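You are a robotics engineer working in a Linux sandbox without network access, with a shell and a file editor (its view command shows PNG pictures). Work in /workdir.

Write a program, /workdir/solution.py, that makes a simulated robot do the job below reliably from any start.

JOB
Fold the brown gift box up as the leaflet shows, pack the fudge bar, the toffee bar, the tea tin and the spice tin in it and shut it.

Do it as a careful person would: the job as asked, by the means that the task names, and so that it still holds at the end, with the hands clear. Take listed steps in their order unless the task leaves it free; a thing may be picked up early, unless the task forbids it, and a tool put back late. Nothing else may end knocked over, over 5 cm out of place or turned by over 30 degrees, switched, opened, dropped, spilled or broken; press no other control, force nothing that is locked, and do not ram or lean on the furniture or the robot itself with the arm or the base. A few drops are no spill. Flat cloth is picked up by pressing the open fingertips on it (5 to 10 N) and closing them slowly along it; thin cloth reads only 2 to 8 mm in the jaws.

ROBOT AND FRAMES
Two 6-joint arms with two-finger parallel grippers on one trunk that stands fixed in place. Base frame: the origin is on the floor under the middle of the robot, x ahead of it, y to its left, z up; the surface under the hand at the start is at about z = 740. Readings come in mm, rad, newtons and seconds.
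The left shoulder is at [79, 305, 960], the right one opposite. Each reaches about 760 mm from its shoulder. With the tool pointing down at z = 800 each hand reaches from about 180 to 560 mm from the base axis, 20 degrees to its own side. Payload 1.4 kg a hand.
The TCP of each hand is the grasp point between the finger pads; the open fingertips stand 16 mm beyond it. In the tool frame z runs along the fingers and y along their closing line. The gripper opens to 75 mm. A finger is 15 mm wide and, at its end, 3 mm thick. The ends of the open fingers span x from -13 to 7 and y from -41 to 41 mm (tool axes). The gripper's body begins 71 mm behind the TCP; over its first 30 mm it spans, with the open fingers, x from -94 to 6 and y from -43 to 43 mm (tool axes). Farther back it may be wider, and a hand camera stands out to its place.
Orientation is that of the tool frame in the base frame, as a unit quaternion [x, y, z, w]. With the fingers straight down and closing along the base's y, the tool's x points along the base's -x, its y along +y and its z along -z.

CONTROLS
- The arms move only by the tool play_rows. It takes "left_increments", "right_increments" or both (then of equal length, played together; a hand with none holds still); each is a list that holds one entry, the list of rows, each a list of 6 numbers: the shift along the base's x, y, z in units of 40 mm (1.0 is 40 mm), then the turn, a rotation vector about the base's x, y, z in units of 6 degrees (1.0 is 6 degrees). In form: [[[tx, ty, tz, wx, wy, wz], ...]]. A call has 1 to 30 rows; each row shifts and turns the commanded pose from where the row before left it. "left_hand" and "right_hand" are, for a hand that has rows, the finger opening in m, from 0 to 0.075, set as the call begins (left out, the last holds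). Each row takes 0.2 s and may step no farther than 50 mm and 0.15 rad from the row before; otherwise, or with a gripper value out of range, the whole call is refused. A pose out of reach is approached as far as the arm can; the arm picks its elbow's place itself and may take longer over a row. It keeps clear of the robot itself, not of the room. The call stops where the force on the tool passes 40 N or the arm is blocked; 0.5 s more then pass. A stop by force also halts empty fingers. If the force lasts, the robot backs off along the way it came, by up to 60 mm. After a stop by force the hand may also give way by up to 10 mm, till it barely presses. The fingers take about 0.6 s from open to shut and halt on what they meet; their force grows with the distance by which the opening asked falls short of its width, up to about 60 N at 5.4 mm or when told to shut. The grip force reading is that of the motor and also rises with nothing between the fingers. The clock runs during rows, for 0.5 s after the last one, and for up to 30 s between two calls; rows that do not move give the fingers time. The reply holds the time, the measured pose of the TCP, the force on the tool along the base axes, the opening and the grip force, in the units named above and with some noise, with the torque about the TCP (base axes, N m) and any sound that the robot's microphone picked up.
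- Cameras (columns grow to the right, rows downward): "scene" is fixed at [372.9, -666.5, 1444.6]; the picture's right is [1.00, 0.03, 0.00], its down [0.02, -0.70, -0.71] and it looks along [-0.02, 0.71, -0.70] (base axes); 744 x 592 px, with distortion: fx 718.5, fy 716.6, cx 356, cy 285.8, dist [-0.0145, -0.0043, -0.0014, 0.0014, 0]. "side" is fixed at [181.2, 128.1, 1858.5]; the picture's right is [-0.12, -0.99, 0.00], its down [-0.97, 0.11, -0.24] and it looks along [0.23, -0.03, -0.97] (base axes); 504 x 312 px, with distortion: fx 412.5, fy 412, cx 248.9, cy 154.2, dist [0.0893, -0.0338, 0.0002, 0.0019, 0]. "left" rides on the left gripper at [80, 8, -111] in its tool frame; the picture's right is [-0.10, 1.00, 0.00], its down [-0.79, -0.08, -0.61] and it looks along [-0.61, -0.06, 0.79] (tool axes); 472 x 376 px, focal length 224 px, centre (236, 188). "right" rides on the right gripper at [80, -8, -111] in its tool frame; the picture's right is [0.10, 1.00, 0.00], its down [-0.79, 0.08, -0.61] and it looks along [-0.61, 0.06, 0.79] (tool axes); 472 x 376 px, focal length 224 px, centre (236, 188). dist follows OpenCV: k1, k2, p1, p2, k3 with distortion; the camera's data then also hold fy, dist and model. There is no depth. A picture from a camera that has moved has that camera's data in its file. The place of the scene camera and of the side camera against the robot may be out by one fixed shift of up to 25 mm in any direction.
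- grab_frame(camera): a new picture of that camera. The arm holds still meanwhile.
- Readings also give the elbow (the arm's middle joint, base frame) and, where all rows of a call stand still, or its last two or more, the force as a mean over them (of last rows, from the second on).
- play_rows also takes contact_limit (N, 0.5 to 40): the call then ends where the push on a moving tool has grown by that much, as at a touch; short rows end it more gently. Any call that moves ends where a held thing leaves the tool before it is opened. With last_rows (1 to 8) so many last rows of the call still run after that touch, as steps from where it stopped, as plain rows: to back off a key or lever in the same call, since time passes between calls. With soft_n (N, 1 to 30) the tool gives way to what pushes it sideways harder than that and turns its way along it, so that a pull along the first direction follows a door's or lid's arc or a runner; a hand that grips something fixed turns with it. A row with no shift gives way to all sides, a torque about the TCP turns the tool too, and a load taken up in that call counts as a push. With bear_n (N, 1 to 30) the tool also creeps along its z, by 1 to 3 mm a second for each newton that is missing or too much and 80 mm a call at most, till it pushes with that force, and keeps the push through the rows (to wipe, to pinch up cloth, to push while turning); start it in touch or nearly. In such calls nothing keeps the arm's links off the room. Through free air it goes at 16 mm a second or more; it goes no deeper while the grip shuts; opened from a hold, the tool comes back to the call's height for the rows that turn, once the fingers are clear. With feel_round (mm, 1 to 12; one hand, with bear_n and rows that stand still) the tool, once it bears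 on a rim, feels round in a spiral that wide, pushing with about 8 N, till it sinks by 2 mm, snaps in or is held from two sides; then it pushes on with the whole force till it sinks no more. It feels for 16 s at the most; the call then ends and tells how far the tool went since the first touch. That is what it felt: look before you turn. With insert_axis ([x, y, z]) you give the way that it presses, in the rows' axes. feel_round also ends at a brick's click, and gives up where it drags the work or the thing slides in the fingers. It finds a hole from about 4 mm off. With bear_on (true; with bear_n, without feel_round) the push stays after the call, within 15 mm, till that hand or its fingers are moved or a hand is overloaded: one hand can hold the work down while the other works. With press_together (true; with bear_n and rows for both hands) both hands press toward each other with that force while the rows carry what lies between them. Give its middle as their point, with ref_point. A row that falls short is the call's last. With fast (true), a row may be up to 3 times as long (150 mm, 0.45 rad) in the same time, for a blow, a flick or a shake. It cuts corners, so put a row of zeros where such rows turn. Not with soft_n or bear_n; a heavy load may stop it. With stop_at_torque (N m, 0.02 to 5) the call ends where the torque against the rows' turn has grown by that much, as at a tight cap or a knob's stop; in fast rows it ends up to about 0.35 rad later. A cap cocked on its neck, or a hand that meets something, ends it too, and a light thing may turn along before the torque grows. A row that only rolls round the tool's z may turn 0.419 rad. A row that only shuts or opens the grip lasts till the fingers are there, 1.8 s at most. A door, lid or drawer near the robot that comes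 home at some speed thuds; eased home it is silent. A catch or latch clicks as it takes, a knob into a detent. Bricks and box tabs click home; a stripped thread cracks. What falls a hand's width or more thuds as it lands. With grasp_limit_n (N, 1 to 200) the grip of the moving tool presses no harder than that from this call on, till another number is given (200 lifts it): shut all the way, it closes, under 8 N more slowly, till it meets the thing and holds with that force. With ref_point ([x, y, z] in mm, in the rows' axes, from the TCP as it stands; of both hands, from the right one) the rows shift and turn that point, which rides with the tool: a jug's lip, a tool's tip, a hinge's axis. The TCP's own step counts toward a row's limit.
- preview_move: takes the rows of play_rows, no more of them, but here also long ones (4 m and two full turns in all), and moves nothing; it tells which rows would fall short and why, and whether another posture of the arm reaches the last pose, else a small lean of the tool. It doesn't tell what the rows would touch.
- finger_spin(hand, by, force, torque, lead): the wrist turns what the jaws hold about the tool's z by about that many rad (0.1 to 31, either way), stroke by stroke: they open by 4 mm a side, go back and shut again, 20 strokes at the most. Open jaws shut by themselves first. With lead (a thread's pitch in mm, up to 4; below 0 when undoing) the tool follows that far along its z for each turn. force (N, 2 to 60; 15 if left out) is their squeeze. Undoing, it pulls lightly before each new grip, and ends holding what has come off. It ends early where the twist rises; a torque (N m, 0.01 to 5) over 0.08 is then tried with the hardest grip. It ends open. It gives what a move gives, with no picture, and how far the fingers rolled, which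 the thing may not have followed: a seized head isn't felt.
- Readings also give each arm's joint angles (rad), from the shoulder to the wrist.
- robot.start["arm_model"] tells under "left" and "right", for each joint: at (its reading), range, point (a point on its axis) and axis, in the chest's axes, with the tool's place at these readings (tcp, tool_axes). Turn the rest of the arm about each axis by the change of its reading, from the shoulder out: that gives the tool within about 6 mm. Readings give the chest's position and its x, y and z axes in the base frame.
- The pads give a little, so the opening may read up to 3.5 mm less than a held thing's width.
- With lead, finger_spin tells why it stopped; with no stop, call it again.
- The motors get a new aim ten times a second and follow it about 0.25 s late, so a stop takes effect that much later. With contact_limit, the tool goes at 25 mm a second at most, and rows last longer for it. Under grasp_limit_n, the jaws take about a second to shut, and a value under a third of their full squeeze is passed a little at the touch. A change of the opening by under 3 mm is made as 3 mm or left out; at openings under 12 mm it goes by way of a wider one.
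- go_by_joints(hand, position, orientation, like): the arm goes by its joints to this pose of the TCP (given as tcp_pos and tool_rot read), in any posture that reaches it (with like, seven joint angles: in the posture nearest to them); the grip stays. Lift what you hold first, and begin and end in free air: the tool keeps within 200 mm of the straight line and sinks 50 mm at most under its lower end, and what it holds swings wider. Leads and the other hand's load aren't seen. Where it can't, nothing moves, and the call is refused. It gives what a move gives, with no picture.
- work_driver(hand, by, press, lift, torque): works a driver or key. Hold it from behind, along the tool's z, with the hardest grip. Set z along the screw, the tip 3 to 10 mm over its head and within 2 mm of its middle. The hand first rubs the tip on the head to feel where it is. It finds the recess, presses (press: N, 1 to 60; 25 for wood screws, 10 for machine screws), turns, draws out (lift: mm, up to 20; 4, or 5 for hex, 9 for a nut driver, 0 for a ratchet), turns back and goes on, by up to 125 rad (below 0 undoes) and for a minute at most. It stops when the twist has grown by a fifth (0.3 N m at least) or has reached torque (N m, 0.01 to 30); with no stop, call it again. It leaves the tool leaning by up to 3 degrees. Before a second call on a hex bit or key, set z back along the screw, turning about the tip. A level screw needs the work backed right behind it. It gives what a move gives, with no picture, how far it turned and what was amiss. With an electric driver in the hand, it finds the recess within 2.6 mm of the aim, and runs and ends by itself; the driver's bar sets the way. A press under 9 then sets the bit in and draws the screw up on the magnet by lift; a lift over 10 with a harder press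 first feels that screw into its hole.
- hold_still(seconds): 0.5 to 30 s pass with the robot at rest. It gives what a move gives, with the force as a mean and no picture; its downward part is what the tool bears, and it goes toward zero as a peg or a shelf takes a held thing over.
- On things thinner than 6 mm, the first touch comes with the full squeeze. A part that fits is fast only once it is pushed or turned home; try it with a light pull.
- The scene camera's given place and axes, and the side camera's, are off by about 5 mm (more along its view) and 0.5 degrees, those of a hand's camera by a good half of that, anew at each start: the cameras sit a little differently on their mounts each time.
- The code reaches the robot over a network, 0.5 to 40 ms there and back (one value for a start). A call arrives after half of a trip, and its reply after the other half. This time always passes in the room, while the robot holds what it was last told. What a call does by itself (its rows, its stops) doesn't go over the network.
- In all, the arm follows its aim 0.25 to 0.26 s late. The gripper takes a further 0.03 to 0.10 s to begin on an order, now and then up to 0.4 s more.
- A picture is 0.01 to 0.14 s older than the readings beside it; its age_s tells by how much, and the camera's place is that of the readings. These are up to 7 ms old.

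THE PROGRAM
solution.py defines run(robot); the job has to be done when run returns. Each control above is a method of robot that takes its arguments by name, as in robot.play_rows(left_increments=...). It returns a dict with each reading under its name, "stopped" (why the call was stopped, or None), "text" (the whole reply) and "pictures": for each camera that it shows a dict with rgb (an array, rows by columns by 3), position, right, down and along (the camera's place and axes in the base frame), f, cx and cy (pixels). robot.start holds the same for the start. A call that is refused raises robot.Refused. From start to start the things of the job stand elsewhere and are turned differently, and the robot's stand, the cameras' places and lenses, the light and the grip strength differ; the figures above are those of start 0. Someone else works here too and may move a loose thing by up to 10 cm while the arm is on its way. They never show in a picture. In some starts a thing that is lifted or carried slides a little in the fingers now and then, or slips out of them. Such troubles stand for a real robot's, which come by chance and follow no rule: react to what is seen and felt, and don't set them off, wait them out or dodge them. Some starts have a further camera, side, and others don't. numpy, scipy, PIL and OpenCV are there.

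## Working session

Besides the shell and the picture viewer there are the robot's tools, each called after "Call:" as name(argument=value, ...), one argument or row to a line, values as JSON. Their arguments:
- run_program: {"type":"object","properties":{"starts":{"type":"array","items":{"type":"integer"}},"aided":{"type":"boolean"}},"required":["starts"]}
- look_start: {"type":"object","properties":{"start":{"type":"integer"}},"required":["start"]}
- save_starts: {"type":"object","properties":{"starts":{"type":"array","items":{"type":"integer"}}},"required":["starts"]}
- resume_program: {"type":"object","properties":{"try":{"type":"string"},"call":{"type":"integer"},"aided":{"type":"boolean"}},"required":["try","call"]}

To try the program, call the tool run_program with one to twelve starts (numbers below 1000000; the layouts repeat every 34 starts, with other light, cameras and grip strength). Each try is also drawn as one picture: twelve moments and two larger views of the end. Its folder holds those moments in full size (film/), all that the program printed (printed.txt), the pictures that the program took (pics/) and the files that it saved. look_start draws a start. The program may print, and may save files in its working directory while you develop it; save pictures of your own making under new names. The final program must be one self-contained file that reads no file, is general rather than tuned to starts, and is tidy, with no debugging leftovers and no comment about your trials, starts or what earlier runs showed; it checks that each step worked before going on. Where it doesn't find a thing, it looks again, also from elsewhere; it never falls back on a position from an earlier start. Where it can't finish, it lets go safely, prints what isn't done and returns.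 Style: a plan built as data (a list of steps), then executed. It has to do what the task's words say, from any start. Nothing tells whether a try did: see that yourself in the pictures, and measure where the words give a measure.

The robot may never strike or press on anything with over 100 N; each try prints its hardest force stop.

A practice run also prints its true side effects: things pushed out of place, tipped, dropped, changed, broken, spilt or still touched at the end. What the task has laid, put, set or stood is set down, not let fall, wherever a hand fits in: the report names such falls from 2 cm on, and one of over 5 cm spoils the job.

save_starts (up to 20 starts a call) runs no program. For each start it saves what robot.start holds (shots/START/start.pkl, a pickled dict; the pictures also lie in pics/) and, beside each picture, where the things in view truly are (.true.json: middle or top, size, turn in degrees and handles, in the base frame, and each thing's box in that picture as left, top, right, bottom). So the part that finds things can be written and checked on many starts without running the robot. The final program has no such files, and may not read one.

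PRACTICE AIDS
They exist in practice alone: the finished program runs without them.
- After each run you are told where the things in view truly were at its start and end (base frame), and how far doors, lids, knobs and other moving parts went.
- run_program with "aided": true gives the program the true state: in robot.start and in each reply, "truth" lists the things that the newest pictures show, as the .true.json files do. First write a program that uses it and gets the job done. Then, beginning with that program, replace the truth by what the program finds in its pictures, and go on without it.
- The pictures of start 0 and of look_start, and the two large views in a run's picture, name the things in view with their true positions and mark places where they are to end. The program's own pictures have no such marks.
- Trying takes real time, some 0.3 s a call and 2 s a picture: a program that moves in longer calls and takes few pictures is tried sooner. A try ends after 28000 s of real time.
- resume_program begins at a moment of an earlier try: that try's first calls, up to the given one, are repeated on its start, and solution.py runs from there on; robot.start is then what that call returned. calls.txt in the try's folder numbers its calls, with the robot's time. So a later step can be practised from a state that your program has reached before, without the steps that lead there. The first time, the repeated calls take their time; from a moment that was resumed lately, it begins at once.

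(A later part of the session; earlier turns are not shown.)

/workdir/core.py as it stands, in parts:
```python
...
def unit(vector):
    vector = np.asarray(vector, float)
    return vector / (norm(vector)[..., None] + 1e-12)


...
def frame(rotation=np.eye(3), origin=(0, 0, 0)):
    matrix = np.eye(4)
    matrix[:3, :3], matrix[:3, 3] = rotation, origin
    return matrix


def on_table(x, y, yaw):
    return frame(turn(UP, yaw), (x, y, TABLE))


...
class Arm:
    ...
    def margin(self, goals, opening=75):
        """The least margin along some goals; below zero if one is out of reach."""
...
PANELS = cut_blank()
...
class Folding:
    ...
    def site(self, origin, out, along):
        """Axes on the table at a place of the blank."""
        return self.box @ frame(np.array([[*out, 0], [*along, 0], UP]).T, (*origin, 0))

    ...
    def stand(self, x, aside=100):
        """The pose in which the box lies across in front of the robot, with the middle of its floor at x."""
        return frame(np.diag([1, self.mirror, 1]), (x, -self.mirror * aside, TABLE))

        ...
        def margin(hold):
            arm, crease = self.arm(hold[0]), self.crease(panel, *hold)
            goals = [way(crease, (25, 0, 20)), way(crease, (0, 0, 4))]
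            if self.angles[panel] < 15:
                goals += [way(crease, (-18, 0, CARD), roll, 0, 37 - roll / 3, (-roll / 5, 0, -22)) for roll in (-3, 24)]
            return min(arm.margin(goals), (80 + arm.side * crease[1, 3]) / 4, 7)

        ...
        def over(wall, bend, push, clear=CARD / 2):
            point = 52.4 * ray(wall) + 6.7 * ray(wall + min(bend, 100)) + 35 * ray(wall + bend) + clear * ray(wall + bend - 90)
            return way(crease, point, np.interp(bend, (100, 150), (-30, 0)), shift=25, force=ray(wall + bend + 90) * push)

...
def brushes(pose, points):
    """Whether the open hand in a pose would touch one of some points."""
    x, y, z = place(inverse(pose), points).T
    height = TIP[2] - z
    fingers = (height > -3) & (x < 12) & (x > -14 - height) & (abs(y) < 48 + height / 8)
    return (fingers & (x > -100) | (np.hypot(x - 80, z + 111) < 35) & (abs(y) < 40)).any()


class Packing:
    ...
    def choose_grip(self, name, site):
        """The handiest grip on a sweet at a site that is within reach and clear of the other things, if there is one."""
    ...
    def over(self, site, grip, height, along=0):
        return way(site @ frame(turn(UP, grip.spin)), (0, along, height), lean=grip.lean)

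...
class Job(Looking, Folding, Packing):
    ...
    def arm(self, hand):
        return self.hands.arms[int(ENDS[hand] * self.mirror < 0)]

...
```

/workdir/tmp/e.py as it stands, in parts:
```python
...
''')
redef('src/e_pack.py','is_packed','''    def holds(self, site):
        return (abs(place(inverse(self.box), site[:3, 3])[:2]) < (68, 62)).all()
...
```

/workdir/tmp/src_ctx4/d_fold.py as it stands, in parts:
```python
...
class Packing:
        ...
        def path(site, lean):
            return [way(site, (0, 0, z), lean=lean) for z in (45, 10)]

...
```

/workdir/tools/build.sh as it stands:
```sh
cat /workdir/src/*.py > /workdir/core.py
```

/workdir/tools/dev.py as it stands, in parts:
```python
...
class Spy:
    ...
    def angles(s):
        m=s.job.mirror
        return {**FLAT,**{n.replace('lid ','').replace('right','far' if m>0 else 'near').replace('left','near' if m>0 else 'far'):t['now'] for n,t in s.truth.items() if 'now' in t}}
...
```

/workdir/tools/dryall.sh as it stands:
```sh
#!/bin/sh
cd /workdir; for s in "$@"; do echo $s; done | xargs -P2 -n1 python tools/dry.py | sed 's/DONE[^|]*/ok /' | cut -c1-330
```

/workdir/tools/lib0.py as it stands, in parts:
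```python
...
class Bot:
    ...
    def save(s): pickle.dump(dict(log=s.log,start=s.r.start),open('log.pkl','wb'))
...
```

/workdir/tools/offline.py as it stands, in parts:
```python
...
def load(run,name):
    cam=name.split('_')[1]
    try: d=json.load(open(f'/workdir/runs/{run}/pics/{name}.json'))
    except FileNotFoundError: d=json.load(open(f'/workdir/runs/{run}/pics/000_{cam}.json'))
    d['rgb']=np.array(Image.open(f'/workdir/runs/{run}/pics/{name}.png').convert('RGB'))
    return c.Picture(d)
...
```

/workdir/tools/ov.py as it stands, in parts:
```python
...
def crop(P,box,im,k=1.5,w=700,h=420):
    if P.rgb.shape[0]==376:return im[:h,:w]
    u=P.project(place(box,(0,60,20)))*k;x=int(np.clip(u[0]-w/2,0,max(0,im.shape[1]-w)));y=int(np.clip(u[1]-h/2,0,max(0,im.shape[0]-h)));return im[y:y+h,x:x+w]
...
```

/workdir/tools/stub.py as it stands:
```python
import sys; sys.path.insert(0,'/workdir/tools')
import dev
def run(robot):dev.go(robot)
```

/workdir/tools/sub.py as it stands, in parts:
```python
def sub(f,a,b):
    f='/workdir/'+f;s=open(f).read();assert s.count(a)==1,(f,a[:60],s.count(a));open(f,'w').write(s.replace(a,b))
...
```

```bash
cd /workdir
sed -n '/^def fits_box/,/def berth/p' solution.py; tail -32 runs/084_start260/calls.txt | cut -c1-110 | head -14
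```

```text
def fits_box(name, spin, lean):
    """Whether a sweet that is gripped this way can be set down between the walls."""
    return 0 <= lean <= 20 and (SWEETS[name].round or spin % 180 == 0)


def brushes(pose, points):
    """Whether the open hand in a pose would touch one of some points."""
    x, y, z = place(inverse(pose), points).T
    height = TIP[2] - z
    fingers = (height > -3) & (x < 12) & (x > -14 - height) & (abs(y) < 48 + height / 8)
    return (fingers & (x > -100) | (np.hypot(x - 80, z + 111) < 35) & (abs(y) < 40)).any()


class Packing:
    """Moves the sweets."""

    def obstacles(self, but):
        """Points on the raised edges of the box and on the sweets."""
        rim = self.rim()
        tops = [place(site, corners_of(SWEETS[name])[1::2]) for name, site in self.sweets.items() if name != but]
        return np.vstack([rim[rim[:, 2] > TABLE + 8], *[(top[:, None] * 2 + top).reshape(-1, 3) / 3 for top in tops]])

    def choose_grip(self, name, site):
        """The handiest grip on a sweet at a site that is within reach and clear of the other things, if there is one."""
        points, options = self.obstacles(name), []
        for arm, spin, lean in product(self.hands.arms, range(0, 360, 15 if SWEETS[name].round else 90), range(-30, 51, 10)):
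            toward = arm.base - site[:3, 3]
            twisted = abs((heading(site[:, 1]) + spin - heading(toward) + 180) % 360 - 180)
            if twisted < 125 and norm(toward) < 530 + 5 * abs(lean):
                awkward = 200 * (not fits_box(name, spin, lean)) + 30 * (not fits_box(name, spin, 0))
                options.append((norm(toward) / 8 + abs(lean - 10) + twisted / 8 + awkward, Grip(arm, spin, lean)))
        for _, grip in sorted(options, key=lambda option: option[0]):
            path = [self.over(site, grip, height) for height in (35, 10)]
            if not brushes(path[1].pose, points) and grip.arm.margin(path) > 4:
                return grip
        return None

    def rake(self, name):
        """Pushes a sweet some way with the shut fingertips, as nearly toward the free side of the table as they can."""
        spot, points = self.sweets[name][:3, 3], self.obstacles(name)
        arm = self.hands.arms[int(spot[1] < 0)]
        outward, free = spot - arm.base, unit((*FREE_SPOT * (1, arm.side), TABLE) - spot)
        for slant, tilt in product(sorted(range(-40, 41, 10), key=abs), range(0, 66, 13)):
            toward = turn(UP, slant) @ free
            sense = 1 if np.cross(outward, toward)[2] > 0 else -1
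            path = [way(on_table(*(spot + toward * far)[:2], heading(sense * outward)), UP * height, sense * tilt)
                    for far, height in ((-50, 45), (-50, 10), (25, 10), (15, 45))]
            if norm((points - spot + toward * 50)[:, :2]).min() > 20 and arm.margin(path, 0) > 1:
                self.park(self.other(arm))
                self.travel(arm, arm.nearest(path[0]), 0)
                self.hands.move(arm, path, step=8)
                self.park(arm)
                return self.find_sweets([name])
        self.find_sweets([name])
        raise Trouble(f'the {name} cannot be reached')

    def over(self, site, grip, height, along=0):
        return way(site @ frame(turn(UP, grip.spin)), (0, along, height), lean=grip.lean)

    def holds(self, site):
        return (abs(place(inverse(self.box), site[:3, 3])[:2]) < (68, 62)).all()

    def is_packed(self, name):
        return self.holds(self.sweets[name])

    def resight(self, name, arm):
        """Looks at a sweet again; gives by how many mm or degrees it was off, or infinity if it is not seen."""
        site = self.sweets[name]
        if self.spot_sweets(self.picture(arm), [name]):
            return np.inf
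        shift, spin = gap(site, self.sweets[name])
        swing = 0 if SWEETS[name].round else (np.degrees(spin[2]) + 90) % 180 - 90
        self.sweets[name] = frame(origin=shift) @ site @ frame(turn(UP, swing))
        return max(norm(shift), abs(swing))

    def hover(self, name):
        """Brings a hand close over a sweet and sees it there; gives the grip, or None if the sweet is in the folded box."""
        for attempt in range(6):
            site = self.sweets[name]
            if self.is_packed(name) and self.angles['front wall'] > 70:
                return None
            grip = self.choose_grip(name, site)
            if not grip:
                self.rake(name)
                continue
            arm = grip.arm
            self.park(self.other(arm))
            self.travel(arm, arm.nearest(self.over(site, grip, 65, 55 * sin(grip.lean))), 75)
            off = self.resight(name, arm)
            path = [self.over(self.sweets[name], grip, height) for height in (35, 10)]
            if off == np.inf:
                self.park(arm)
                self.find_sweets([name])
            elif off < 15 and arm.margin(path) > 1:
                self.hands.move(arm, path[0])
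                off = self.resight(name, arm)
                if off < 10 or off == np.inf and attempt > 1:
                    return grip
        raise Trouble(f'the {name} does not stay put')

    def carry(self, name, grip, target, height):
        """Takes the sweet under the hand, sets it down at a target and looks at it there."""
        arm, move, source = grip.arm, self.hands.move, self.sweets[name]
        move(arm, self.over(source, grip, 35))
        move(arm, self.over(source, grip, 10), step=12)
        require(arm.tip(source)[2] < 18, f'a finger stands on the {name}')
        move(arm, grip=0, grasp_limit_n=15, rest=5)
        require(abs(arm.width - SWEETS[name].size[grip.spin % 180 == 90]) < 7, f'the {name} is not between the fingers')
        _, along, low = arm.tip(source @ frame(turn(UP, grip.spin)))
        self.put_back = arm, self.over(source, grip, low, along), height
        self.hands.travel(arm, arm.nearest(self.over(target, grip, min(height, 75), along)), height)
        move(arm, self.over(target, grip, low - 1, along), step=12)
        self.put_back, self.sweets[name] = None, on_table(*target[:2, 3], heading(target[:, 0]))
        move(arm, grip=arm.width + 11, rest=1)
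        move(arm, [self.over(target, grip, 35, along), arm.nearest(self.over(target, grip, 65, along))])
        move(arm, grip=75)
        require(not self.spot_sweets(self.picture(arm), [name]), f'the {name} is not where it was put')

    def is_in_the_way(self, spot, room):
        """Whether a spot lies where the box will be slid along or worked on."""
        outline = place(inverse(self.box), self.rim())[::3]
        swept = np.vstack([place(between(self.box, self.stand(380), share), outline) for share in np.linspace(0, 1, 8)])
        return norm(swept[:, :2] - spot).min() < 50 + room or spot[0] < 585 + room and -370 - room < spot[1] * self.mirror < 320 + room

    def set_aside(self, name, grip):
        """Moves the sweet under the hand to a free spot from which it can be packed."""
        others = [site[:2, 3] for other, site in self.sweets.items() if other != name]

        def cost(spot):
            crowd = max(0, 125 - min(norm(spot - other) for other in others))
            return crowd * 10 + 500 * self.is_in_the_way(spot, 15) + norm(spot - FREE_SPOT * (1, grip.arm.side))

        spots = np.array(list(product(range(370, 531, 20), range(340, 561, 20)))) * (1, grip.arm.side)
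        for spot, swing in product(sorted(spots, key=cost)[:20], (90, 0, 180)):
            target = on_table(*spot, heading(spot - grip.arm.base[:2]) + swing - grip.spin)
            if grip.arm.margin([self.over(target, grip, 10), self.over(target, grip, 45)]) > 4:
                return self.carry(name, grip, target, max(45, self.obstacles(name)[:, 2].max() - TABLE + 22))
        raise Trouble(f'there is no room for the {name}')

    def clear_way(self):
        self.park(*self.hands.arms)
        self.spot_sweets(self.picture(), SWEETS)
        for name in sorted(SWEETS, key=lambda name: not SWEETS[name].round):
            grip = self.is_in_the_way(self.sweets[name][:2, 3], 0) and self.hover(name)
            if grip:
                self.set_aside(name, grip)

    def berth(self, spot, hand, grip):
574 856.8 s play_rows
575 858.3 s play_rows
576 862.1 s play_rows
577 863.5 s play_rows
578 863.5 s grab_frame
579 866.1 s play_rows
580 866.1 s grab_frame
581 866.1 s grab_frame
582 870.9 s play_rows
583 870.9 s grab_frame
584 871.9 s play_rows
585 871.9 s grab_frame
586 873.1 s play_rows
587 874.9 s play_rows
```

```bash
cd /workdir && cat > tools/ends.py <<'E'
"""last open-box hand picture and last hand picture of each try: python tools/ends.py RUN [starts]"""
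import sys,glob,numpy as np,cv2
from PIL import Image,ImageDraw
ds=[f'runs/{sys.argv[1]}_start{s}' for s in sys.argv[2:]] or sorted(glob.glob(f'runs/{sys.argv[1]}_*'))
W,H=240,200;C=min(6,len(ds));o=Image.new('RGB',(W*C,2*H*((len(ds)+C-1)//C)))
for i,d in enumerate(ds):
    fs=sorted(glob.glob(d+'/pics/*_left.png')+glob.glob(d+'/pics/*_right.png'));hand=fs[-1].split('_')[-1];fs=[f for f in fs if f.endswith(hand)]
    for k,f in enumerate((fs[-4],fs[-1])):
        im=Image.open(f).convert('RGB').crop((100,40,376,270)).resize((W,H));ImageDraw.Draw(im).text((3,3),d[-3:]+' '+f.split('/')[-1][:3],fill=(255,255,0));o.paste(im,(i%C*W,(i//C*2+k)*H))
o.save('/tmp/ends.png')
E
python tools/ends.py 084 259 263 267 270
```

```text
(no output)
```

View /tmp/ends.png

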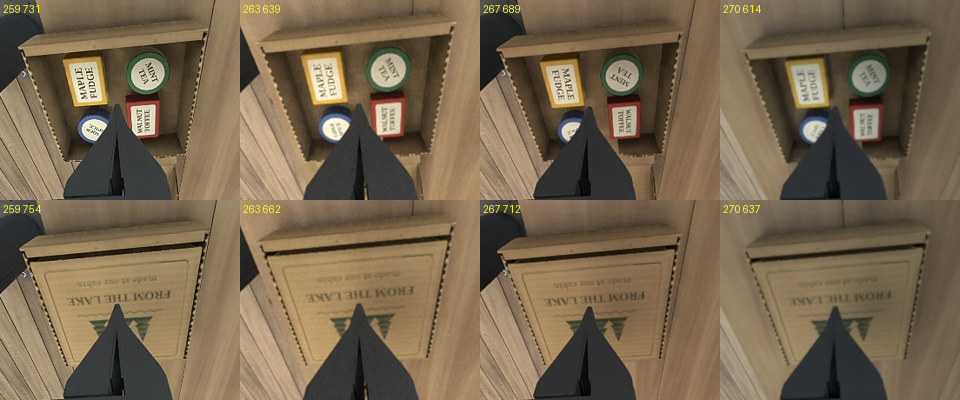

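```bash
cd /workdir && awk '$1>=579 && $1<=595{printf "%s %s %s | ",$1,$2,substr($4,1,4)}' runs/084_start260/calls.txt; echo; python - <<'E'
import sys,pickle;sys.path[:0]=['tools','.']
from core import *
class R: start=pickle.load(open('shots/22/start.pkl','rb'))
j=Job(R);j.box=j.stand(382,32);j.angles.update({k:90 for k in PANELS if k!='floor'});j.angles.update({'back wall':23,'lid':0,'flap':69})
j.sweets={'fudge bar':on_table(416,-1,0),'toffee bar':on_table(344,-60,0),'tea tin':on_table(345,7,0)}
for x in 580,583,586,589,592:
    s=j.sweets['spice tin']=on_table(x,-371,0);g=j.choose_grip('spice tin',s)
    print(x,g[1:],[[round(g.arm.margin([j.over(on_table(x+d,-371,0),g,h)]),1) for d in (0,2,4,8)] for h in (35,10)])
E
sed -n '/def solve/,/def flex/p;/def posture/,/def room/p' core.py
```

```text
579 866.1 play | 580 866.1 grab | 581 866.1 grab | 582 870.9 play | 583 870.9 grab | 584 871.9 play | 585 871.9 grab | 586 873.1 play | 587 874.9 play | 588 876.0 play | 589 877.5 play | 590 881.3 play | 591 882.6 play | 592 882.6 grab | 593 885.2 play | 594 885.2 grab | 595 885.2 grab | 
580 (75, 10) [[np.float64(16.0), np.float64(13.7), np.float64(11.1), np.float64(4.1)], [np.float64(19.3), np.float64(17.2), np.float64(15.0), np.float64(9.7)]]
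583 (75, 10) [[np.float64(12.4), np.float64(9.6), np.float64(6.2), np.float64(-6.7)], [np.float64(16.1), np.float64(13.8), np.float64(11.2), np.float64(4.2)]]
586 (75, 10) [[np.float64(8.0), np.float64(4.1), np.float64(-2.5), -100], [np.float64(12.5), np.float64(9.7), np.float64(6.3), np.float64(-6.7)]]
589 (75, 20) [[np.float64(42.1), np.float64(41.1), np.float64(40.0), np.float64(37.7)], [np.float64(43.7), np.float64(42.7), np.float64(41.6), np.float64(39.5)]]
592 (75, 20) [[np.float64(40.5), np.float64(39.4), np.float64(38.3), np.float64(35.9)], [np.float64(42.2), np.float64(41.1), np.float64(40.0), np.float64(37.7)]]
    def solve(self, pose, joints=None):
        """The joint angles that give a pose, regardless of their limits, or None."""
        if joints is None:
            joints = np.array([-self.side * np.radians(heading(pose[:3, 3] - self.base)), 0.6, 1.4, 0.8, 1.57, 0.0])
        weights = np.array([1, 1, 1, 200, 200, 200.0])
        for _ in range(30):
            reached, jacobian = self.jacobian(joints)
            error = np.concatenate(gap(reached, pose)) * weights
            if norm(error) < 0.02:
                break
            jacobian = jacobian * weights[:, None]
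            step = np.linalg.solve(jacobian.T @ jacobian + 20 * np.eye(6), jacobian.T @ error)
            joints = joints + step * min(1, 0.4 / abs(step).max())
        return (joints + np.pi) % (2 * np.pi) - np.pi if norm(error) < 0.5 else None

    def flex(self, joints):
    def posture(self, goal, near=None):
        """The motor angles at a goal and how far beyond them they have to be sent; None if it is out of reach."""
        links = self.solve(inverse(self.stand) @ goal.pose, near)
        if links is None:
            return None
        torques = self.jacobian(links)[1].T @ goal.wrench
        return links - self.flex(links) + SAG * torques, torques / STIFFNESS

    def room(self, joints, opening=75):
```

```bash
cd /workdir && python - <<'E'
import sys;sys.path.insert(0,'tools')
from sub import sub
sub('src/e_pack.py','''        """The handiest grip on a sweet at a site that is within reach and clear of the other things, if there is one."""
''','''        """The handiest grip on a sweet at a site that is clear of the other things, if there is one; best with some reach to spare."""
''')
sub('src/e_pack.py','''        for _, grip in sorted(options, key=lambda option: option[0]):
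            path = [self.over(site, grip, height) for height in (35, 10)]
            if not brushes(path[1].pose, points) and grip.arm.margin(path) > 4:
''','''        for spare, (_, grip) in product((12, 0), sorted(options, key=lambda option: option[0])):
            farther = frame(origin=spare * unit(site[:3, 3] - grip.arm.base)) @ site
            path = [self.over(site, grip, 35), self.over(site, grip, 10), self.over(farther, grip, 35)]
            if not brushes(path[1].pose, points) and grip.arm.margin(path) > 4:
''')
E
sh tools/build.sh; python - <<'E'
import sys,pickle;sys.path[:0]=['tools','.']
from core import *
class R: start=pickle.load(open('shots/22/start.pkl','rb'))
j=Job(R);j.box=j.stand(382,32);j.angles.update({k:90 for k in PANELS if k!='floor'});j.angles.update({'back wall':23,'lid':0,'flap':69})
j.sweets={'fudge bar':on_table(416,-1,0),'toffee bar':on_table(344,-60,0),'tea tin':on_table(345,7,0)};o=[]
for x in [*range(572,596,4),*range(610,800,20)]:
    s=j.sweets['spice tin']=on_table(x,-371,0);g=j.choose_grip('spice tin',s)
    o.append((x,g and g.lean,g and int(g.arm.margin([j.over(on_table(x+8,-371,0),g,35)]))))
print(o)
E
cp tools/stub.py solution.py; sh tools/dryall.sh 22 23 | sed 's/room[^|]*|//'; cp core.py solution.py; cp core.py solution_085.py; cmp solution.py solution_085.py && head -1 solution.py
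```

```text
[(572, 10, 16), (576, 20, 44), (580, 20, 42), (584, 20, 40), (588, 20, 38), (592, 20, 35), (610, 20, 23), (630, 30, 40), (650, 30, 27), (670, 40, 41), (690, 40, 29), (710, 50, 40), (730, 50, 28), (750, 50, 8), (770, None, None), (790, None, None)]
22 |  ok | 721
23 |  ok | 754
"""Folds the gift box, packs the four sweets into it and shuts it. Lengths are in mm, angles in degrees."""
```

Call:
run_program(
  starts=[272,273,274,275,276,277,278,279,280,281,282,294],
)

```text
start 272: the program ran to its end; ended at 934 s after 618 calls; force stops 0; side effects: none; picture: runs/085_start272/film.png
truly, at the start (base frame, mm): brown gift box middle [383.0, 165.0, 741.0], turned -34.0 degrees; fudge bar middle [574.0, 563.0, 751.0], turned -112.0 degrees; brown gift box inside top [384.0, 167.0, 743.0], turned -34.0 degrees; toffee bar middle [362.0, -268.0, 751.0], turned 152.0 degrees; tea tin middle [342.0, 511.0, 751.0], turned 132.0 degrees; spice tin middle [546.0, -61.0, 751.0], turned 29.0 degrees; brown gift box left side middle [292.0, 227.0, 741.0], turned to -0.0 degrees (shut 90.0, open 0.0); brown gift box inner wall middle [291.0, 31.0, 741.0], turned to -0.0 degrees (shut 90.0, open 0.0); brown gift box left back ear middle [351.0, 313.0, 741.0], turned to 0.0 degrees (shut 90.0, open 0.0); brown gift box wall top middle [307.0, 55.0, 741.0], turned to -0.0 degrees (shut 90.0, open 0.0); brown gift box front wall middle [324.0, 79.0, 741.0], turned to -0.0 degrees (shut 90.0, open 0.0); brown gift box left front ear middle [233.0, 140.0, 741.0], turned to -0.0 degrees (shut 90.0, open 0.0); brown gift box back wall middle [442.0, 252.0, 741.0], turned to -0.0 degrees (shut 90.0, open 0.0); brown gift box right front ear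 middle [414.0, 17.0, 741.0], turned to -0.0 degrees (shut 90.0, open 0.0); brown gift box left lid wing middle [418.0, 392.0, 741.0], turned to 0.0 degrees (shut 90.0, open 0.0); brown gift box lid middle [498.0, 334.0, 741.0], turned to 0.0 degrees (shut 90.0, open 0.0)
truly, at the end (base frame, mm): brown gift box middle [384.0, -34.0, 741.0], turned 0.0 degrees; fudge bar middle [419.0, -1.0, 754.0], turned 90.0 degrees; brown gift box inside top [384.0, -32.0, 743.0], turned 0.0 degrees; toffee bar middle [348.0, -63.0, 754.0], turned -90.0 degrees; tea tin middle [348.0, 7.0, 754.0], turned 2.0 degrees; spice tin middle [420.0, -66.0, 754.0], turned 85.0 degrees; brown gift box wall top middle [384.0, -110.0, 793.0], turned to 89.2 degrees (shut 90.0, open 0.0); brown gift box left front ear middle [329.0, -110.0, 767.0], turned to 89.6 degrees (shut 90.0, open 0.0); brown gift box front wall middle [384.0, -113.0, 767.0], turned to 89.4 degrees (shut 90.0, open 0.0); brown gift box lid flap middle [384.0, -102.0, 773.0], turned to 87.8 degrees (shut 90.0, open 0.0); brown gift box inner wall middle [384.0, -106.0, 767.0], turned to 90.0 degrees (shut 90.0, open 0.0); brown gift box right front ear middle [439.0, -110.0, 767.0], turned to 89.6 degrees (shut 90.0, open 0.0); brown gift box left back ear middle [329.0, 42.0, 767.0], turned to 89.5 degrees (shut 90.0, open 0.0); brown gift box back wall middle [384.0, 46.0, 767.0], turned to 87.5 degrees (shut 90.0, open 0.0); brown gift box lid middle [384.0, -27.0, 793.0], turned to 91.7 degrees (shut 90.0, open 0.0); brown gift box left side middle [300.0, -34.0, 767.0], turned to 90.2 degrees (shut 90.0, open 0.0)
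truly, parts that move: brown gift box left side turns from 90 (shut) to 0 (open) degrees: -0 at the start, -0 to 161 on the way, 90.2 at the end; brown gift box inner wall turns from 90 (shut) to 0 (open) degrees: -0 at the start, -0 to 113.9 on the way, 90 at the end; brown gift box left back ear turns from 90 (shut) to 0 (open) degrees: 0 at the start, -78 to 171.8 on the way, 89.5 at the end; brown gift box wall top turns from 90 (shut) to 0 (open) degrees: -0 at the start, -0.1 to 97.2 on the way, 89.2 at the end; brown gift box front wall turns from 90 (shut) to 0 (open) degrees: -0 at the start, -0 to 90.5 on the way, 89.4 at the end; brown gift box left front ear turns from 90 (shut) to 0 (open) degrees: -0 at the start, -78.1 to 169.6 on the way, 89.6 at the end; brown gift box back wall turns from 90 (shut) to 0 (open) degrees: -0 at the start, -1.7 to 90.5 on the way, 87.5 at the end; brown gift box right front ear turns from 90 (shut) to 0 (open) degrees: -0 at the start, -77.3 to 172 on the way, 89.6 at the end
The box is folded, packed and shut.

start 273: the program ran to its end; ended at 972 s after 642 calls; force stops 0; side effects: none; picture: runs/085_start273/film.png
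truly, at the start (base frame, mm): brown gift box middle [458.0, -47.0, 741.0], turned 164.0 degrees; fudge bar middle [434.0, 311.0, 751.0], turned -178.0 degrees; brown gift box inside top [457.0, -49.0, 743.0], turned 164.0 degrees; toffee bar middle [523.0, -346.0, 751.0], turned 19.0 degrees; tea tin middle [653.0, 342.0, 751.0], turned 160.0 degrees; spice tin middle [677.0, -462.0, 751.0], turned -175.0 degrees; brown gift box right front ear middle [381.0, 84.0, 741.0], turned to -0.0 degrees (shut 90.0, open 0.0); brown gift box right side middle [352.0, -17.0, 741.0], turned to -0.0 degrees (shut 90.0, open 0.0); brown gift box lid flap middle [376.0, -335.0, 741.0], turned to 0.0 degrees (shut 90.0, open 0.0); brown gift box right back ear middle [324.0, -118.0, 741.0], turned to 0.0 degrees (shut 90.0, open 0.0); brown gift box front wall middle [486.0, 54.0, 741.0], turned to -0.0 degrees (shut 90.0, open 0.0); brown gift box wall top middle [494.0, 81.0, 741.0], turned to -0.0 degrees (shut 90.0, open 0.0); brown gift box inner wall middle [502.0, 109.0, 741.0], turned to -0.0 degrees (shut 90.0, open 0.0); brown gift box right lid wing middle [306.0, -220.0, 741.0], turned to 0.0 degrees (shut 90.0, open 0.0); brown gift box lid middle [402.0, -244.0, 741.0], turned to 0.0 degrees (shut 90.0, open 0.0); brown gift box back wall middle [429.0, -148.0, 741.0], turned to -0.0 degrees (shut 90.0, open 0.0)
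truly, at the end (base frame, mm): brown gift box middle [385.0, 31.0, 741.0], turned -179.0 degrees; brown gift box inside top [386.0, 29.0, 743.0], turned -179.0 degrees; toffee bar middle [419.0, -3.0, 754.0], turned 91.0 degrees; tea tin middle [419.0, 64.0, 754.0], turned 66.0 degrees; spice tin middle [350.0, -11.0, 754.0], turned -82.0 degrees; brown gift box wall top middle [385.0, 107.0, 793.0], turned to 89.5 degrees (shut 90.0, open 0.0); brown gift box right front ear middle [330.0, 106.0, 767.0], turned to 89.6 degrees (shut 90.0, open 0.0); brown gift box front wall middle [385.0, 110.0, 767.0], turned to 89.4 degrees (shut 90.0, open 0.0); brown gift box lid flap middle [385.0, 98.0, 774.0], turned to 88.0 degrees (shut 90.0, open 0.0); brown gift box inner wall middle [385.0, 103.0, 767.0], turned to 89.7 degrees (shut 90.0, open 0.0); brown gift box left front ear middle [439.0, 107.0, 767.0], turned to 89.6 degrees (shut 90.0, open 0.0); brown gift box right back ear middle [331.0, -46.0, 767.0], turned to 89.5 degrees (shut 90.0, open 0.0); brown gift box back wall middle [386.0, -50.0, 767.0], turned to 87.4 degrees (shut 90.0, open 0.0); brown gift box lid middle [386.0, 23.0, 794.0], turned to 91.5 degrees (shut 90.0, open 0.0); brown gift box right lid wing middle [307.0, 26.0, 774.0], turned to 93.3 degrees (shut 90.0, open 0.0); brown gift box right side middle [302.0, 30.0, 767.0], turned to 90.7 degrees (shut 90.0, open 0.0)
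truly, parts that move: brown gift box right front ear turns from 90 (shut) to 0 (open) degrees: -0 at the start, -78 to 169.6 on the way, 89.6 at the end; brown gift box right side turns from 90 (shut) to 0 (open) degrees: -0 at the start, -0 to 161 on the way, 90.7 at the end; brown gift box lid flap turns from 90 (shut) to 0 (open) degrees: 0 at the start, 0 to 134.6 on the way, 88 at the end; brown gift box right back ear turns from 90 (shut) to 0 (open) degrees: 0 at the start, -77.9 to 171.9 on the way, 89.5 at the end; brown gift box front wall turns from 90 (shut) to 0 (open) degrees: -0 at the start, -0 to 90.5 on the way, 89.4 at the end; brown gift box wall top turns from 90 (shut) to 0 (open) degrees: -0 at the start, -0 to 97.8 on the way, 89.5 at the end; brown gift box inner wall turns from 90 (shut) to 0 (open) degrees: -0 at the start, -0 to 109.2 on the way, 89.7 at the end; brown gift box right lid wing turns from 90 (shut) to 0 (open) degrees: 0 at the start, 0 to 172 on the way, 93.3 at the end
pack the spice tin: the right hand was held up
The box is folded, packed and shut.

start 274: the program ran to its end; ended at 965 s after 640 calls; force stops 1, the hardest at 40 N; side effects: none; picture: runs/085_start274/film.png
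truly, at the start (base frame, mm): brown gift box middle [421.0, 43.0, 741.0], turned 151.0 degrees; fudge bar middle [523.0, 282.0, 751.0], turned 5.0 degrees; brown gift box inside top [420.0, 41.0, 743.0], turned 151.0 degrees; toffee bar middle [469.0, -391.0, 751.0], turned -51.0 degrees; tea tin middle [349.0, 321.0, 751.0], turned -76.0 degrees; spice tin middle [268.0, -333.0, 751.0], turned -74.0 degrees; brown gift box right side middle [325.0, 96.0, 741.0], turned to -0.0 degrees (shut 90.0, open 0.0); brown gift box right front ear middle [376.0, 187.0, 741.0], turned to -0.0 degrees (shut 90.0, open 0.0); brown gift box right back ear middle [275.0, 4.0, 741.0], turned to 0.0 degrees (shut 90.0, open 0.0); brown gift box lid middle [322.0, -136.0, 741.0], turned to 0.0 degrees (shut 90.0, open 0.0); brown gift box back wall middle [370.0, -49.0, 741.0], turned to -0.0 degrees (shut 90.0, open 0.0); brown gift box right lid wing middle [234.0, -91.0, 741.0], turned to 0.0 degrees (shut 90.0, open 0.0); brown gift box front wall middle [472.0, 134.0, 741.0], turned to -0.0 degrees (shut 90.0, open 0.0); brown gift box wall top middle [485.0, 160.0, 741.0], turned to -0.0 degrees (shut 90.0, open 0.0); brown gift box lid flap middle [277.0, -219.0, 741.0], turned to 0.0 degrees (shut 90.0, open 0.0); brown gift box left lid wing middle [408.0, -187.0, 741.0], turned to 0.0 degrees (shut 90.0, open 0.0)
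truly, at the end (base frame, mm): brown gift box middle [384.0, 29.0, 741.0], turned -179.0 degrees; fudge bar middle [345.0, 58.0, 754.0], turned -89.0 degrees; brown gift box inside top [384.0, 28.0, 743.0], turned -179.0 degrees; toffee bar middle [417.0, -3.0, 754.0], turned 91.0 degrees; tea tin middle [418.0, 64.0, 754.0], turned -172.0 degrees; spice tin middle [347.0, -7.0, 754.0], turned 79.0 degrees; brown gift box wall top middle [382.0, 106.0, 793.0], turned to 89.2 degrees (shut 90.0, open 0.0); brown gift box right front ear middle [328.0, 104.0, 767.0], turned to 89.6 degrees (shut 90.0, open 0.0); brown gift box front wall middle [382.0, 109.0, 767.0], turned to 89.4 degrees (shut 90.0, open 0.0); brown gift box lid flap middle [382.0, 97.0, 773.0], turned to 87.8 degrees (shut 90.0, open 0.0); brown gift box inner wall middle [382.0, 102.0, 767.0], turned to 90.0 degrees (shut 90.0, open 0.0); brown gift box left front ear middle [437.0, 106.0, 767.0], turned to 89.6 degrees (shut 90.0, open 0.0); brown gift box right back ear middle [330.0, -47.0, 767.0], turned to 89.5 degrees (shut 90.0, open 0.0); brown gift box back wall middle [385.0, -51.0, 767.0], turned to 87.5 degrees (shut 90.0, open 0.0); brown gift box lid middle [384.0, 22.0, 793.0], turned to 91.8 degrees (shut 90.0, open 0.0); brown gift box right lid wing middle [305.0, 24.0, 774.0], turned to 91.6 degrees (shut 90.0, open 0.0)
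truly, parts that move: brown gift box right side turns from 90 (shut) to 0 (open) degrees: -0 at the start, -0 to 160.6 on the way, 90.5 at the end; brown gift box right front ear turns from 90 (shut) to 0 (open) degrees: -0 at the start, -76.5 to 170.2 on the way, 89.6 at the end; brown gift box right back ear turns from 90 (shut) to 0 (open) degrees: 0 at the start, -76.5 to 170.4 on the way, 89.5 at the end; brown gift box lid turns from 90 (shut) to 0 (open) degrees: 0 at the start, -2.3 to 94.3 on the way, 91.8 at the end; brown gift box back wall turns from 90 (shut) to 0 (open) degrees: -0 at the start, -1.7 to 90.5 on the way, 87.5 at the end; brown gift box right lid wing turns from 90 (shut) to 0 (open) degrees: 0 at the start, 0 to 172 on the way, 91.6 at the end; brown gift box front wall turns from 90 (shut) to 0 (open) degrees: -0 at the start, -0 to 90.5 on the way, 89.4 at the end; brown gift box wall top turns from 90 (shut) to 0 (open) degrees: -0 at the start, -0.1 to 97.8 on the way, 89.2 at the end
The box is folded, packed and shut.

start 275: the program ran to its end; ended at 667 s after 453 calls; force stops 0; side effects: none; picture: runs/085_start275/film.png
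truly, at the start (base frame, mm): brown gift box middle [462.0, 22.0, 741.0], turned 156.0 degrees; fudge bar middle [471.0, 487.0, 751.0], turned 90.0 degrees; brown gift box inside top [461.0, 20.0, 743.0], turned 156.0 degrees; toffee bar middle [230.0, -288.0, 751.0], turned 99.0 degrees; tea tin middle [397.0, 354.0, 751.0], turned -39.0 degrees; spice tin middle [506.0, -376.0, 751.0], turned -88.0 degrees; brown gift box right lid wing middle [288.0, -129.0, 741.0], turned to 0.0 degrees (shut 90.0, open 0.0); brown gift box lid middle [380.0, -165.0, 741.0], turned to 0.0 degrees (shut 90.0, open 0.0); brown gift box right back ear middle [320.0, -30.0, 741.0], turned to 0.0 degrees (shut 90.0, open 0.0); brown gift box back wall middle [420.0, -74.0, 741.0], turned to -0.0 degrees (shut 90.0, open 0.0); brown gift box lid flap middle [342.0, -252.0, 741.0], turned to 0.0 degrees (shut 90.0, open 0.0); brown gift box left lid wing middle [470.0, -208.0, 741.0], turned to 0.0 degrees (shut 90.0, open 0.0); brown gift box right side middle [361.0, 66.0, 741.0], turned to -0.0 degrees (shut 90.0, open 0.0); brown gift box left back ear middle [520.0, -117.0, 741.0], turned to 0.0 degrees (shut 90.0, open 0.0); brown gift box right front ear middle [403.0, 162.0, 741.0], turned to -0.0 degrees (shut 90.0, open 0.0); brown gift box left side middle [562.0, -22.0, 741.0], turned to -0.0 degrees (shut 90.0, open 0.0)
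truly, at the end (base frame, mm): brown gift box middle [384.0, 91.0, 779.0], turned -179.0 degrees; fudge bar middle [471.0, 487.0, 751.0], turned 90.0 degrees; brown gift box inside top [384.0, 88.0, 779.0], turned -179.0 degrees; toffee bar middle [391.0, -419.0, 751.0], turned 70.0 degrees; tea tin middle [367.0, 399.0, 751.0], turned -29.0 degrees; spice tin middle [506.0, -376.0, 751.0], turned -88.0 degrees; brown gift box right front ear middle [328.0, 144.0, 837.0], turned to 89.6 degrees (shut 90.0, open 0.0); brown gift box front wall middle [382.0, 148.0, 839.0], turned to 89.4 degrees (shut 90.0, open 0.0); brown gift box wall top middle [383.0, 133.0, 860.0], turned to 89.3 degrees (shut 90.0, open 0.0); brown gift box inner wall middle [382.0, 142.0, 836.0], turned to 89.8 degrees (shut 90.0, open 0.0); brown gift box left front ear middle [437.0, 147.0, 837.0], turned to 89.6 degrees (shut 90.0, open 0.0); brown gift box lid flap middle [391.0, -199.0, 742.0], turned to 0.5 degrees (shut 90.0, open 0.0); brown gift box right side middle [300.0, 76.0, 801.0], turned to 90.7 degrees (shut 90.0, open 0.0); brown gift box right lid wing middle [291.0, -110.0, 749.0], turned to 23.5 degrees (shut 90.0, open 0.0); brown gift box lid middle [389.0, -104.0, 742.0], turned to -0.3 degrees (shut 90.0, open 0.0); brown gift box left side middle [468.0, 81.0, 801.0], turned to 90.0 degrees (shut 90.0, open 0.0)
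truly, parts that move: brown gift box right lid wing turns from 90 (shut) to 0 (open) degrees: 0 at the start, 0 to 54.7 on the way, 23.5 at the end; brown gift box lid turns from 90 (shut) to 0 (open) degrees: 0 at the start, -0.7 to 0.2 on the way, -0.3 at the end; brown gift box right back ear turns from 90 (shut) to 0 (open) degrees: 0 at the start, -78.3 to 171.7 on the way, 87.1 at the end; brown gift box back wall turns from 90 (shut) to 0 (open) degrees: -0 at the start, -1.7 to 88.4 on the way, 28.4 at the end; brown gift box lid flap turns from 90 (shut) to 0 (open) degrees: 0 at the start, 0 to 0.5 on the way, 0.5 at the end; brown gift box left lid wing turns from 90 (shut) to 0 (open) degrees: 0 at the start, 0 to 0.4 on the way, 0.4 at the end; brown gift box right side turns from 90 (shut) to 0 (open) degrees: -0 at the start, -0 to 161.1 on the way, 90.7 at the end; brown gift box left back ear turns from 90 (shut) to 0 (open) degrees: 0 at the start, -78.5 to 171.9 on the way, 87.3 at the end
fold the near wing: the box does not look as it should
fold the near wing: the box does not look as it should
fold the near wing: the box does not look as it should
fold the near wing: the box does not look as it should
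fold the near wing: the box does not look as it should
fold the near wing: the box does not look as it should
Not done: fold the near wing, fold the far wing, fold the flap, square the wings, slide the box to where both hands reach it, pack the fudge bar, pack the toffee bar, pack the tea tin, pack the spice tin, leave room for the flap, shut the lid

start 276: the program ran to its end; ended at 897 s after 592 calls; force stops 0; side effects: none; picture: runs/085_start276/film.png
truly, at the start (base frame, mm): brown gift box middle [339.0, 127.0, 741.0], turned 154.0 degrees; fudge bar middle [376.0, 493.0, 751.0], turned 108.0 degrees; brown gift box inside top [338.0, 125.0, 743.0], turned 154.0 degrees; toffee bar middle [472.0, -189.0, 751.0], turned 7.0 degrees; tea tin middle [523.0, 450.0, 751.0], turned 14.0 degrees; spice tin middle [418.0, -327.0, 751.0], turned 161.0 degrees; brown gift box lid middle [250.0, -58.0, 741.0], turned to 0.0 degrees (shut 90.0, open 0.0); brown gift box wall top middle [396.0, 247.0, 741.0], turned to -0.0 degrees (shut 90.0, open 0.0); brown gift box inner wall middle [409.0, 273.0, 741.0], turned to 0.0 degrees (shut 90.0, open 0.0); brown gift box front wall middle [384.0, 221.0, 741.0], turned to -0.0 degrees (shut 90.0, open 0.0); brown gift box back wall middle [293.0, 32.0, 741.0], turned to -0.0 degrees (shut 90.0, open 0.0); brown gift box left lid wing middle [338.0, -103.0, 741.0], turned to 0.0 degrees (shut 90.0, open 0.0); brown gift box right front ear middle [285.0, 269.0, 741.0], turned to -0.0 degrees (shut 90.0, open 0.0); brown gift box right lid wing middle [160.0, -18.0, 741.0], turned to 0.0 degrees (shut 90.0, open 0.0); brown gift box left back ear middle [392.0, -15.0, 741.0], turned to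 0.0 degrees (shut 90.0, open 0.0); brown gift box lid flap middle [209.0, -143.0, 741.0], turned to 0.0 degrees (shut 90.0, open 0.0)
truly, at the end (base frame, mm): brown gift box middle [386.0, 29.0, 741.0], turned -179.0 degrees; fudge bar middle [348.0, 56.0, 754.0], turned -89.0 degrees; brown gift box inside top [386.0, 27.0, 743.0], turned -179.0 degrees; toffee bar middle [419.0, -4.0, 754.0], turned 91.0 degrees; tea tin middle [420.0, 60.0, 754.0], turned -91.0 degrees; spice tin middle [349.0, -11.0, 754.0], turned -99.0 degrees; brown gift box wall top middle [385.0, 105.0, 793.0], turned to 89.3 degrees (shut 90.0, open 0.0); brown gift box right front ear middle [331.0, 104.0, 767.0], turned to 89.6 degrees (shut 90.0, open 0.0); brown gift box front wall middle [385.0, 108.0, 767.0], turned to 89.4 degrees (shut 90.0, open 0.0); brown gift box lid flap middle [385.0, 96.0, 773.0], turned to 87.8 degrees (shut 90.0, open 0.0); brown gift box inner wall middle [385.0, 101.0, 767.0], turned to 89.9 degrees (shut 90.0, open 0.0); brown gift box left front ear middle [440.0, 105.0, 767.0], turned to 89.6 degrees (shut 90.0, open 0.0); brown gift box right back ear middle [331.0, -48.0, 767.0], turned to 89.4 degrees (shut 90.0, open 0.0); brown gift box back wall middle [387.0, -52.0, 767.0], turned to 87.5 degrees (shut 90.0, open 0.0); brown gift box lid middle [386.0, 21.0, 793.0], turned to 91.8 degrees (shut 90.0, open 0.0); brown gift box right lid wing middle [308.0, 24.0, 774.0], turned to 92.8 degrees (shut 90.0, open 0.0)
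truly, parts that move: brown gift box lid turns from 90 (shut) to 0 (open) degrees: 0 at the start, -2.3 to 93.4 on the way, 91.8 at the end; brown gift box wall top turns from 90 (shut) to 0 (open) degrees: -0 at the start, -0 to 98 on the way, 89.3 at the end; brown gift box inner wall turns from 90 (shut) to 0 (open) degrees: 0 at the start, 0 to 109.6 on the way, 89.9 at the end; brown gift box front wall turns from 90 (shut) to 0 (open) degrees: -0 at the start, -0 to 90.5 on the way, 89.4 at the end; brown gift box back wall turns from 90 (shut) to 0 (open) degrees: -0 at the start, -1.7 to 90.5 on the way, 87.5 at the end; brown gift box left lid wing turns from 90 (shut) to 0 (open) degrees: 0 at the start, 0 to 172 on the way, 92.8 at the end; brown gift box right front ear turns from 90 (shut) to 0 (open) degrees: -0 at the start, -77 to 169.8 on the way, 89.6 at the end; brown gift box right lid wing turns from 90 (shut) to 0 (open) degrees: 0 at the start, 0 to 172 on the way, 92.8 at the end
The box is folded, packed and shut.

start 277: the program ran to its end; ended at 958 s after 644 calls; force stops 1, the hardest at 40 N; side effects: none; picture: runs/085_start277/film.png
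truly, at the start (base frame, mm): brown gift box middle [489.0, 120.0, 741.0], turned -32.0 degrees; fudge bar middle [473.0, 496.0, 751.0], turned 6.0 degrees; brown gift box inside top [490.0, 122.0, 743.0], turned -32.0 degrees; toffee bar middle [409.0, -186.0, 751.0], turned 97.0 degrees; tea tin middle [424.0, 387.0, 751.0], turned 170.0 degrees; spice tin middle [551.0, -314.0, 751.0], turned 47.0 degrees; brown gift box left side middle [396.0, 178.0, 741.0], turned to -0.0 degrees (shut 90.0, open 0.0); brown gift box left back ear middle [452.0, 267.0, 741.0], turned to 0.0 degrees (shut 90.0, open 0.0); brown gift box left front ear middle [341.0, 89.0, 741.0], turned to -0.0 degrees (shut 90.0, open 0.0); brown gift box back wall middle [545.0, 209.0, 741.0], turned to -0.0 degrees (shut 90.0, open 0.0); brown gift box left lid wing middle [515.0, 349.0, 741.0], turned to 0.0 degrees (shut 90.0, open 0.0); brown gift box front wall middle [434.0, 31.0, 741.0], turned to -0.0 degrees (shut 90.0, open 0.0); brown gift box wall top middle [419.0, 7.0, 741.0], turned to -0.0 degrees (shut 90.0, open 0.0); brown gift box lid middle [597.0, 294.0, 741.0], turned to 0.0 degrees (shut 90.0, open 0.0); brown gift box inner wall middle [404.0, -17.0, 741.0], turned to -0.0 degrees (shut 90.0, open 0.0); brown gift box right side middle [583.0, 62.0, 741.0], turned to -0.0 degrees (shut 90.0, open 0.0)
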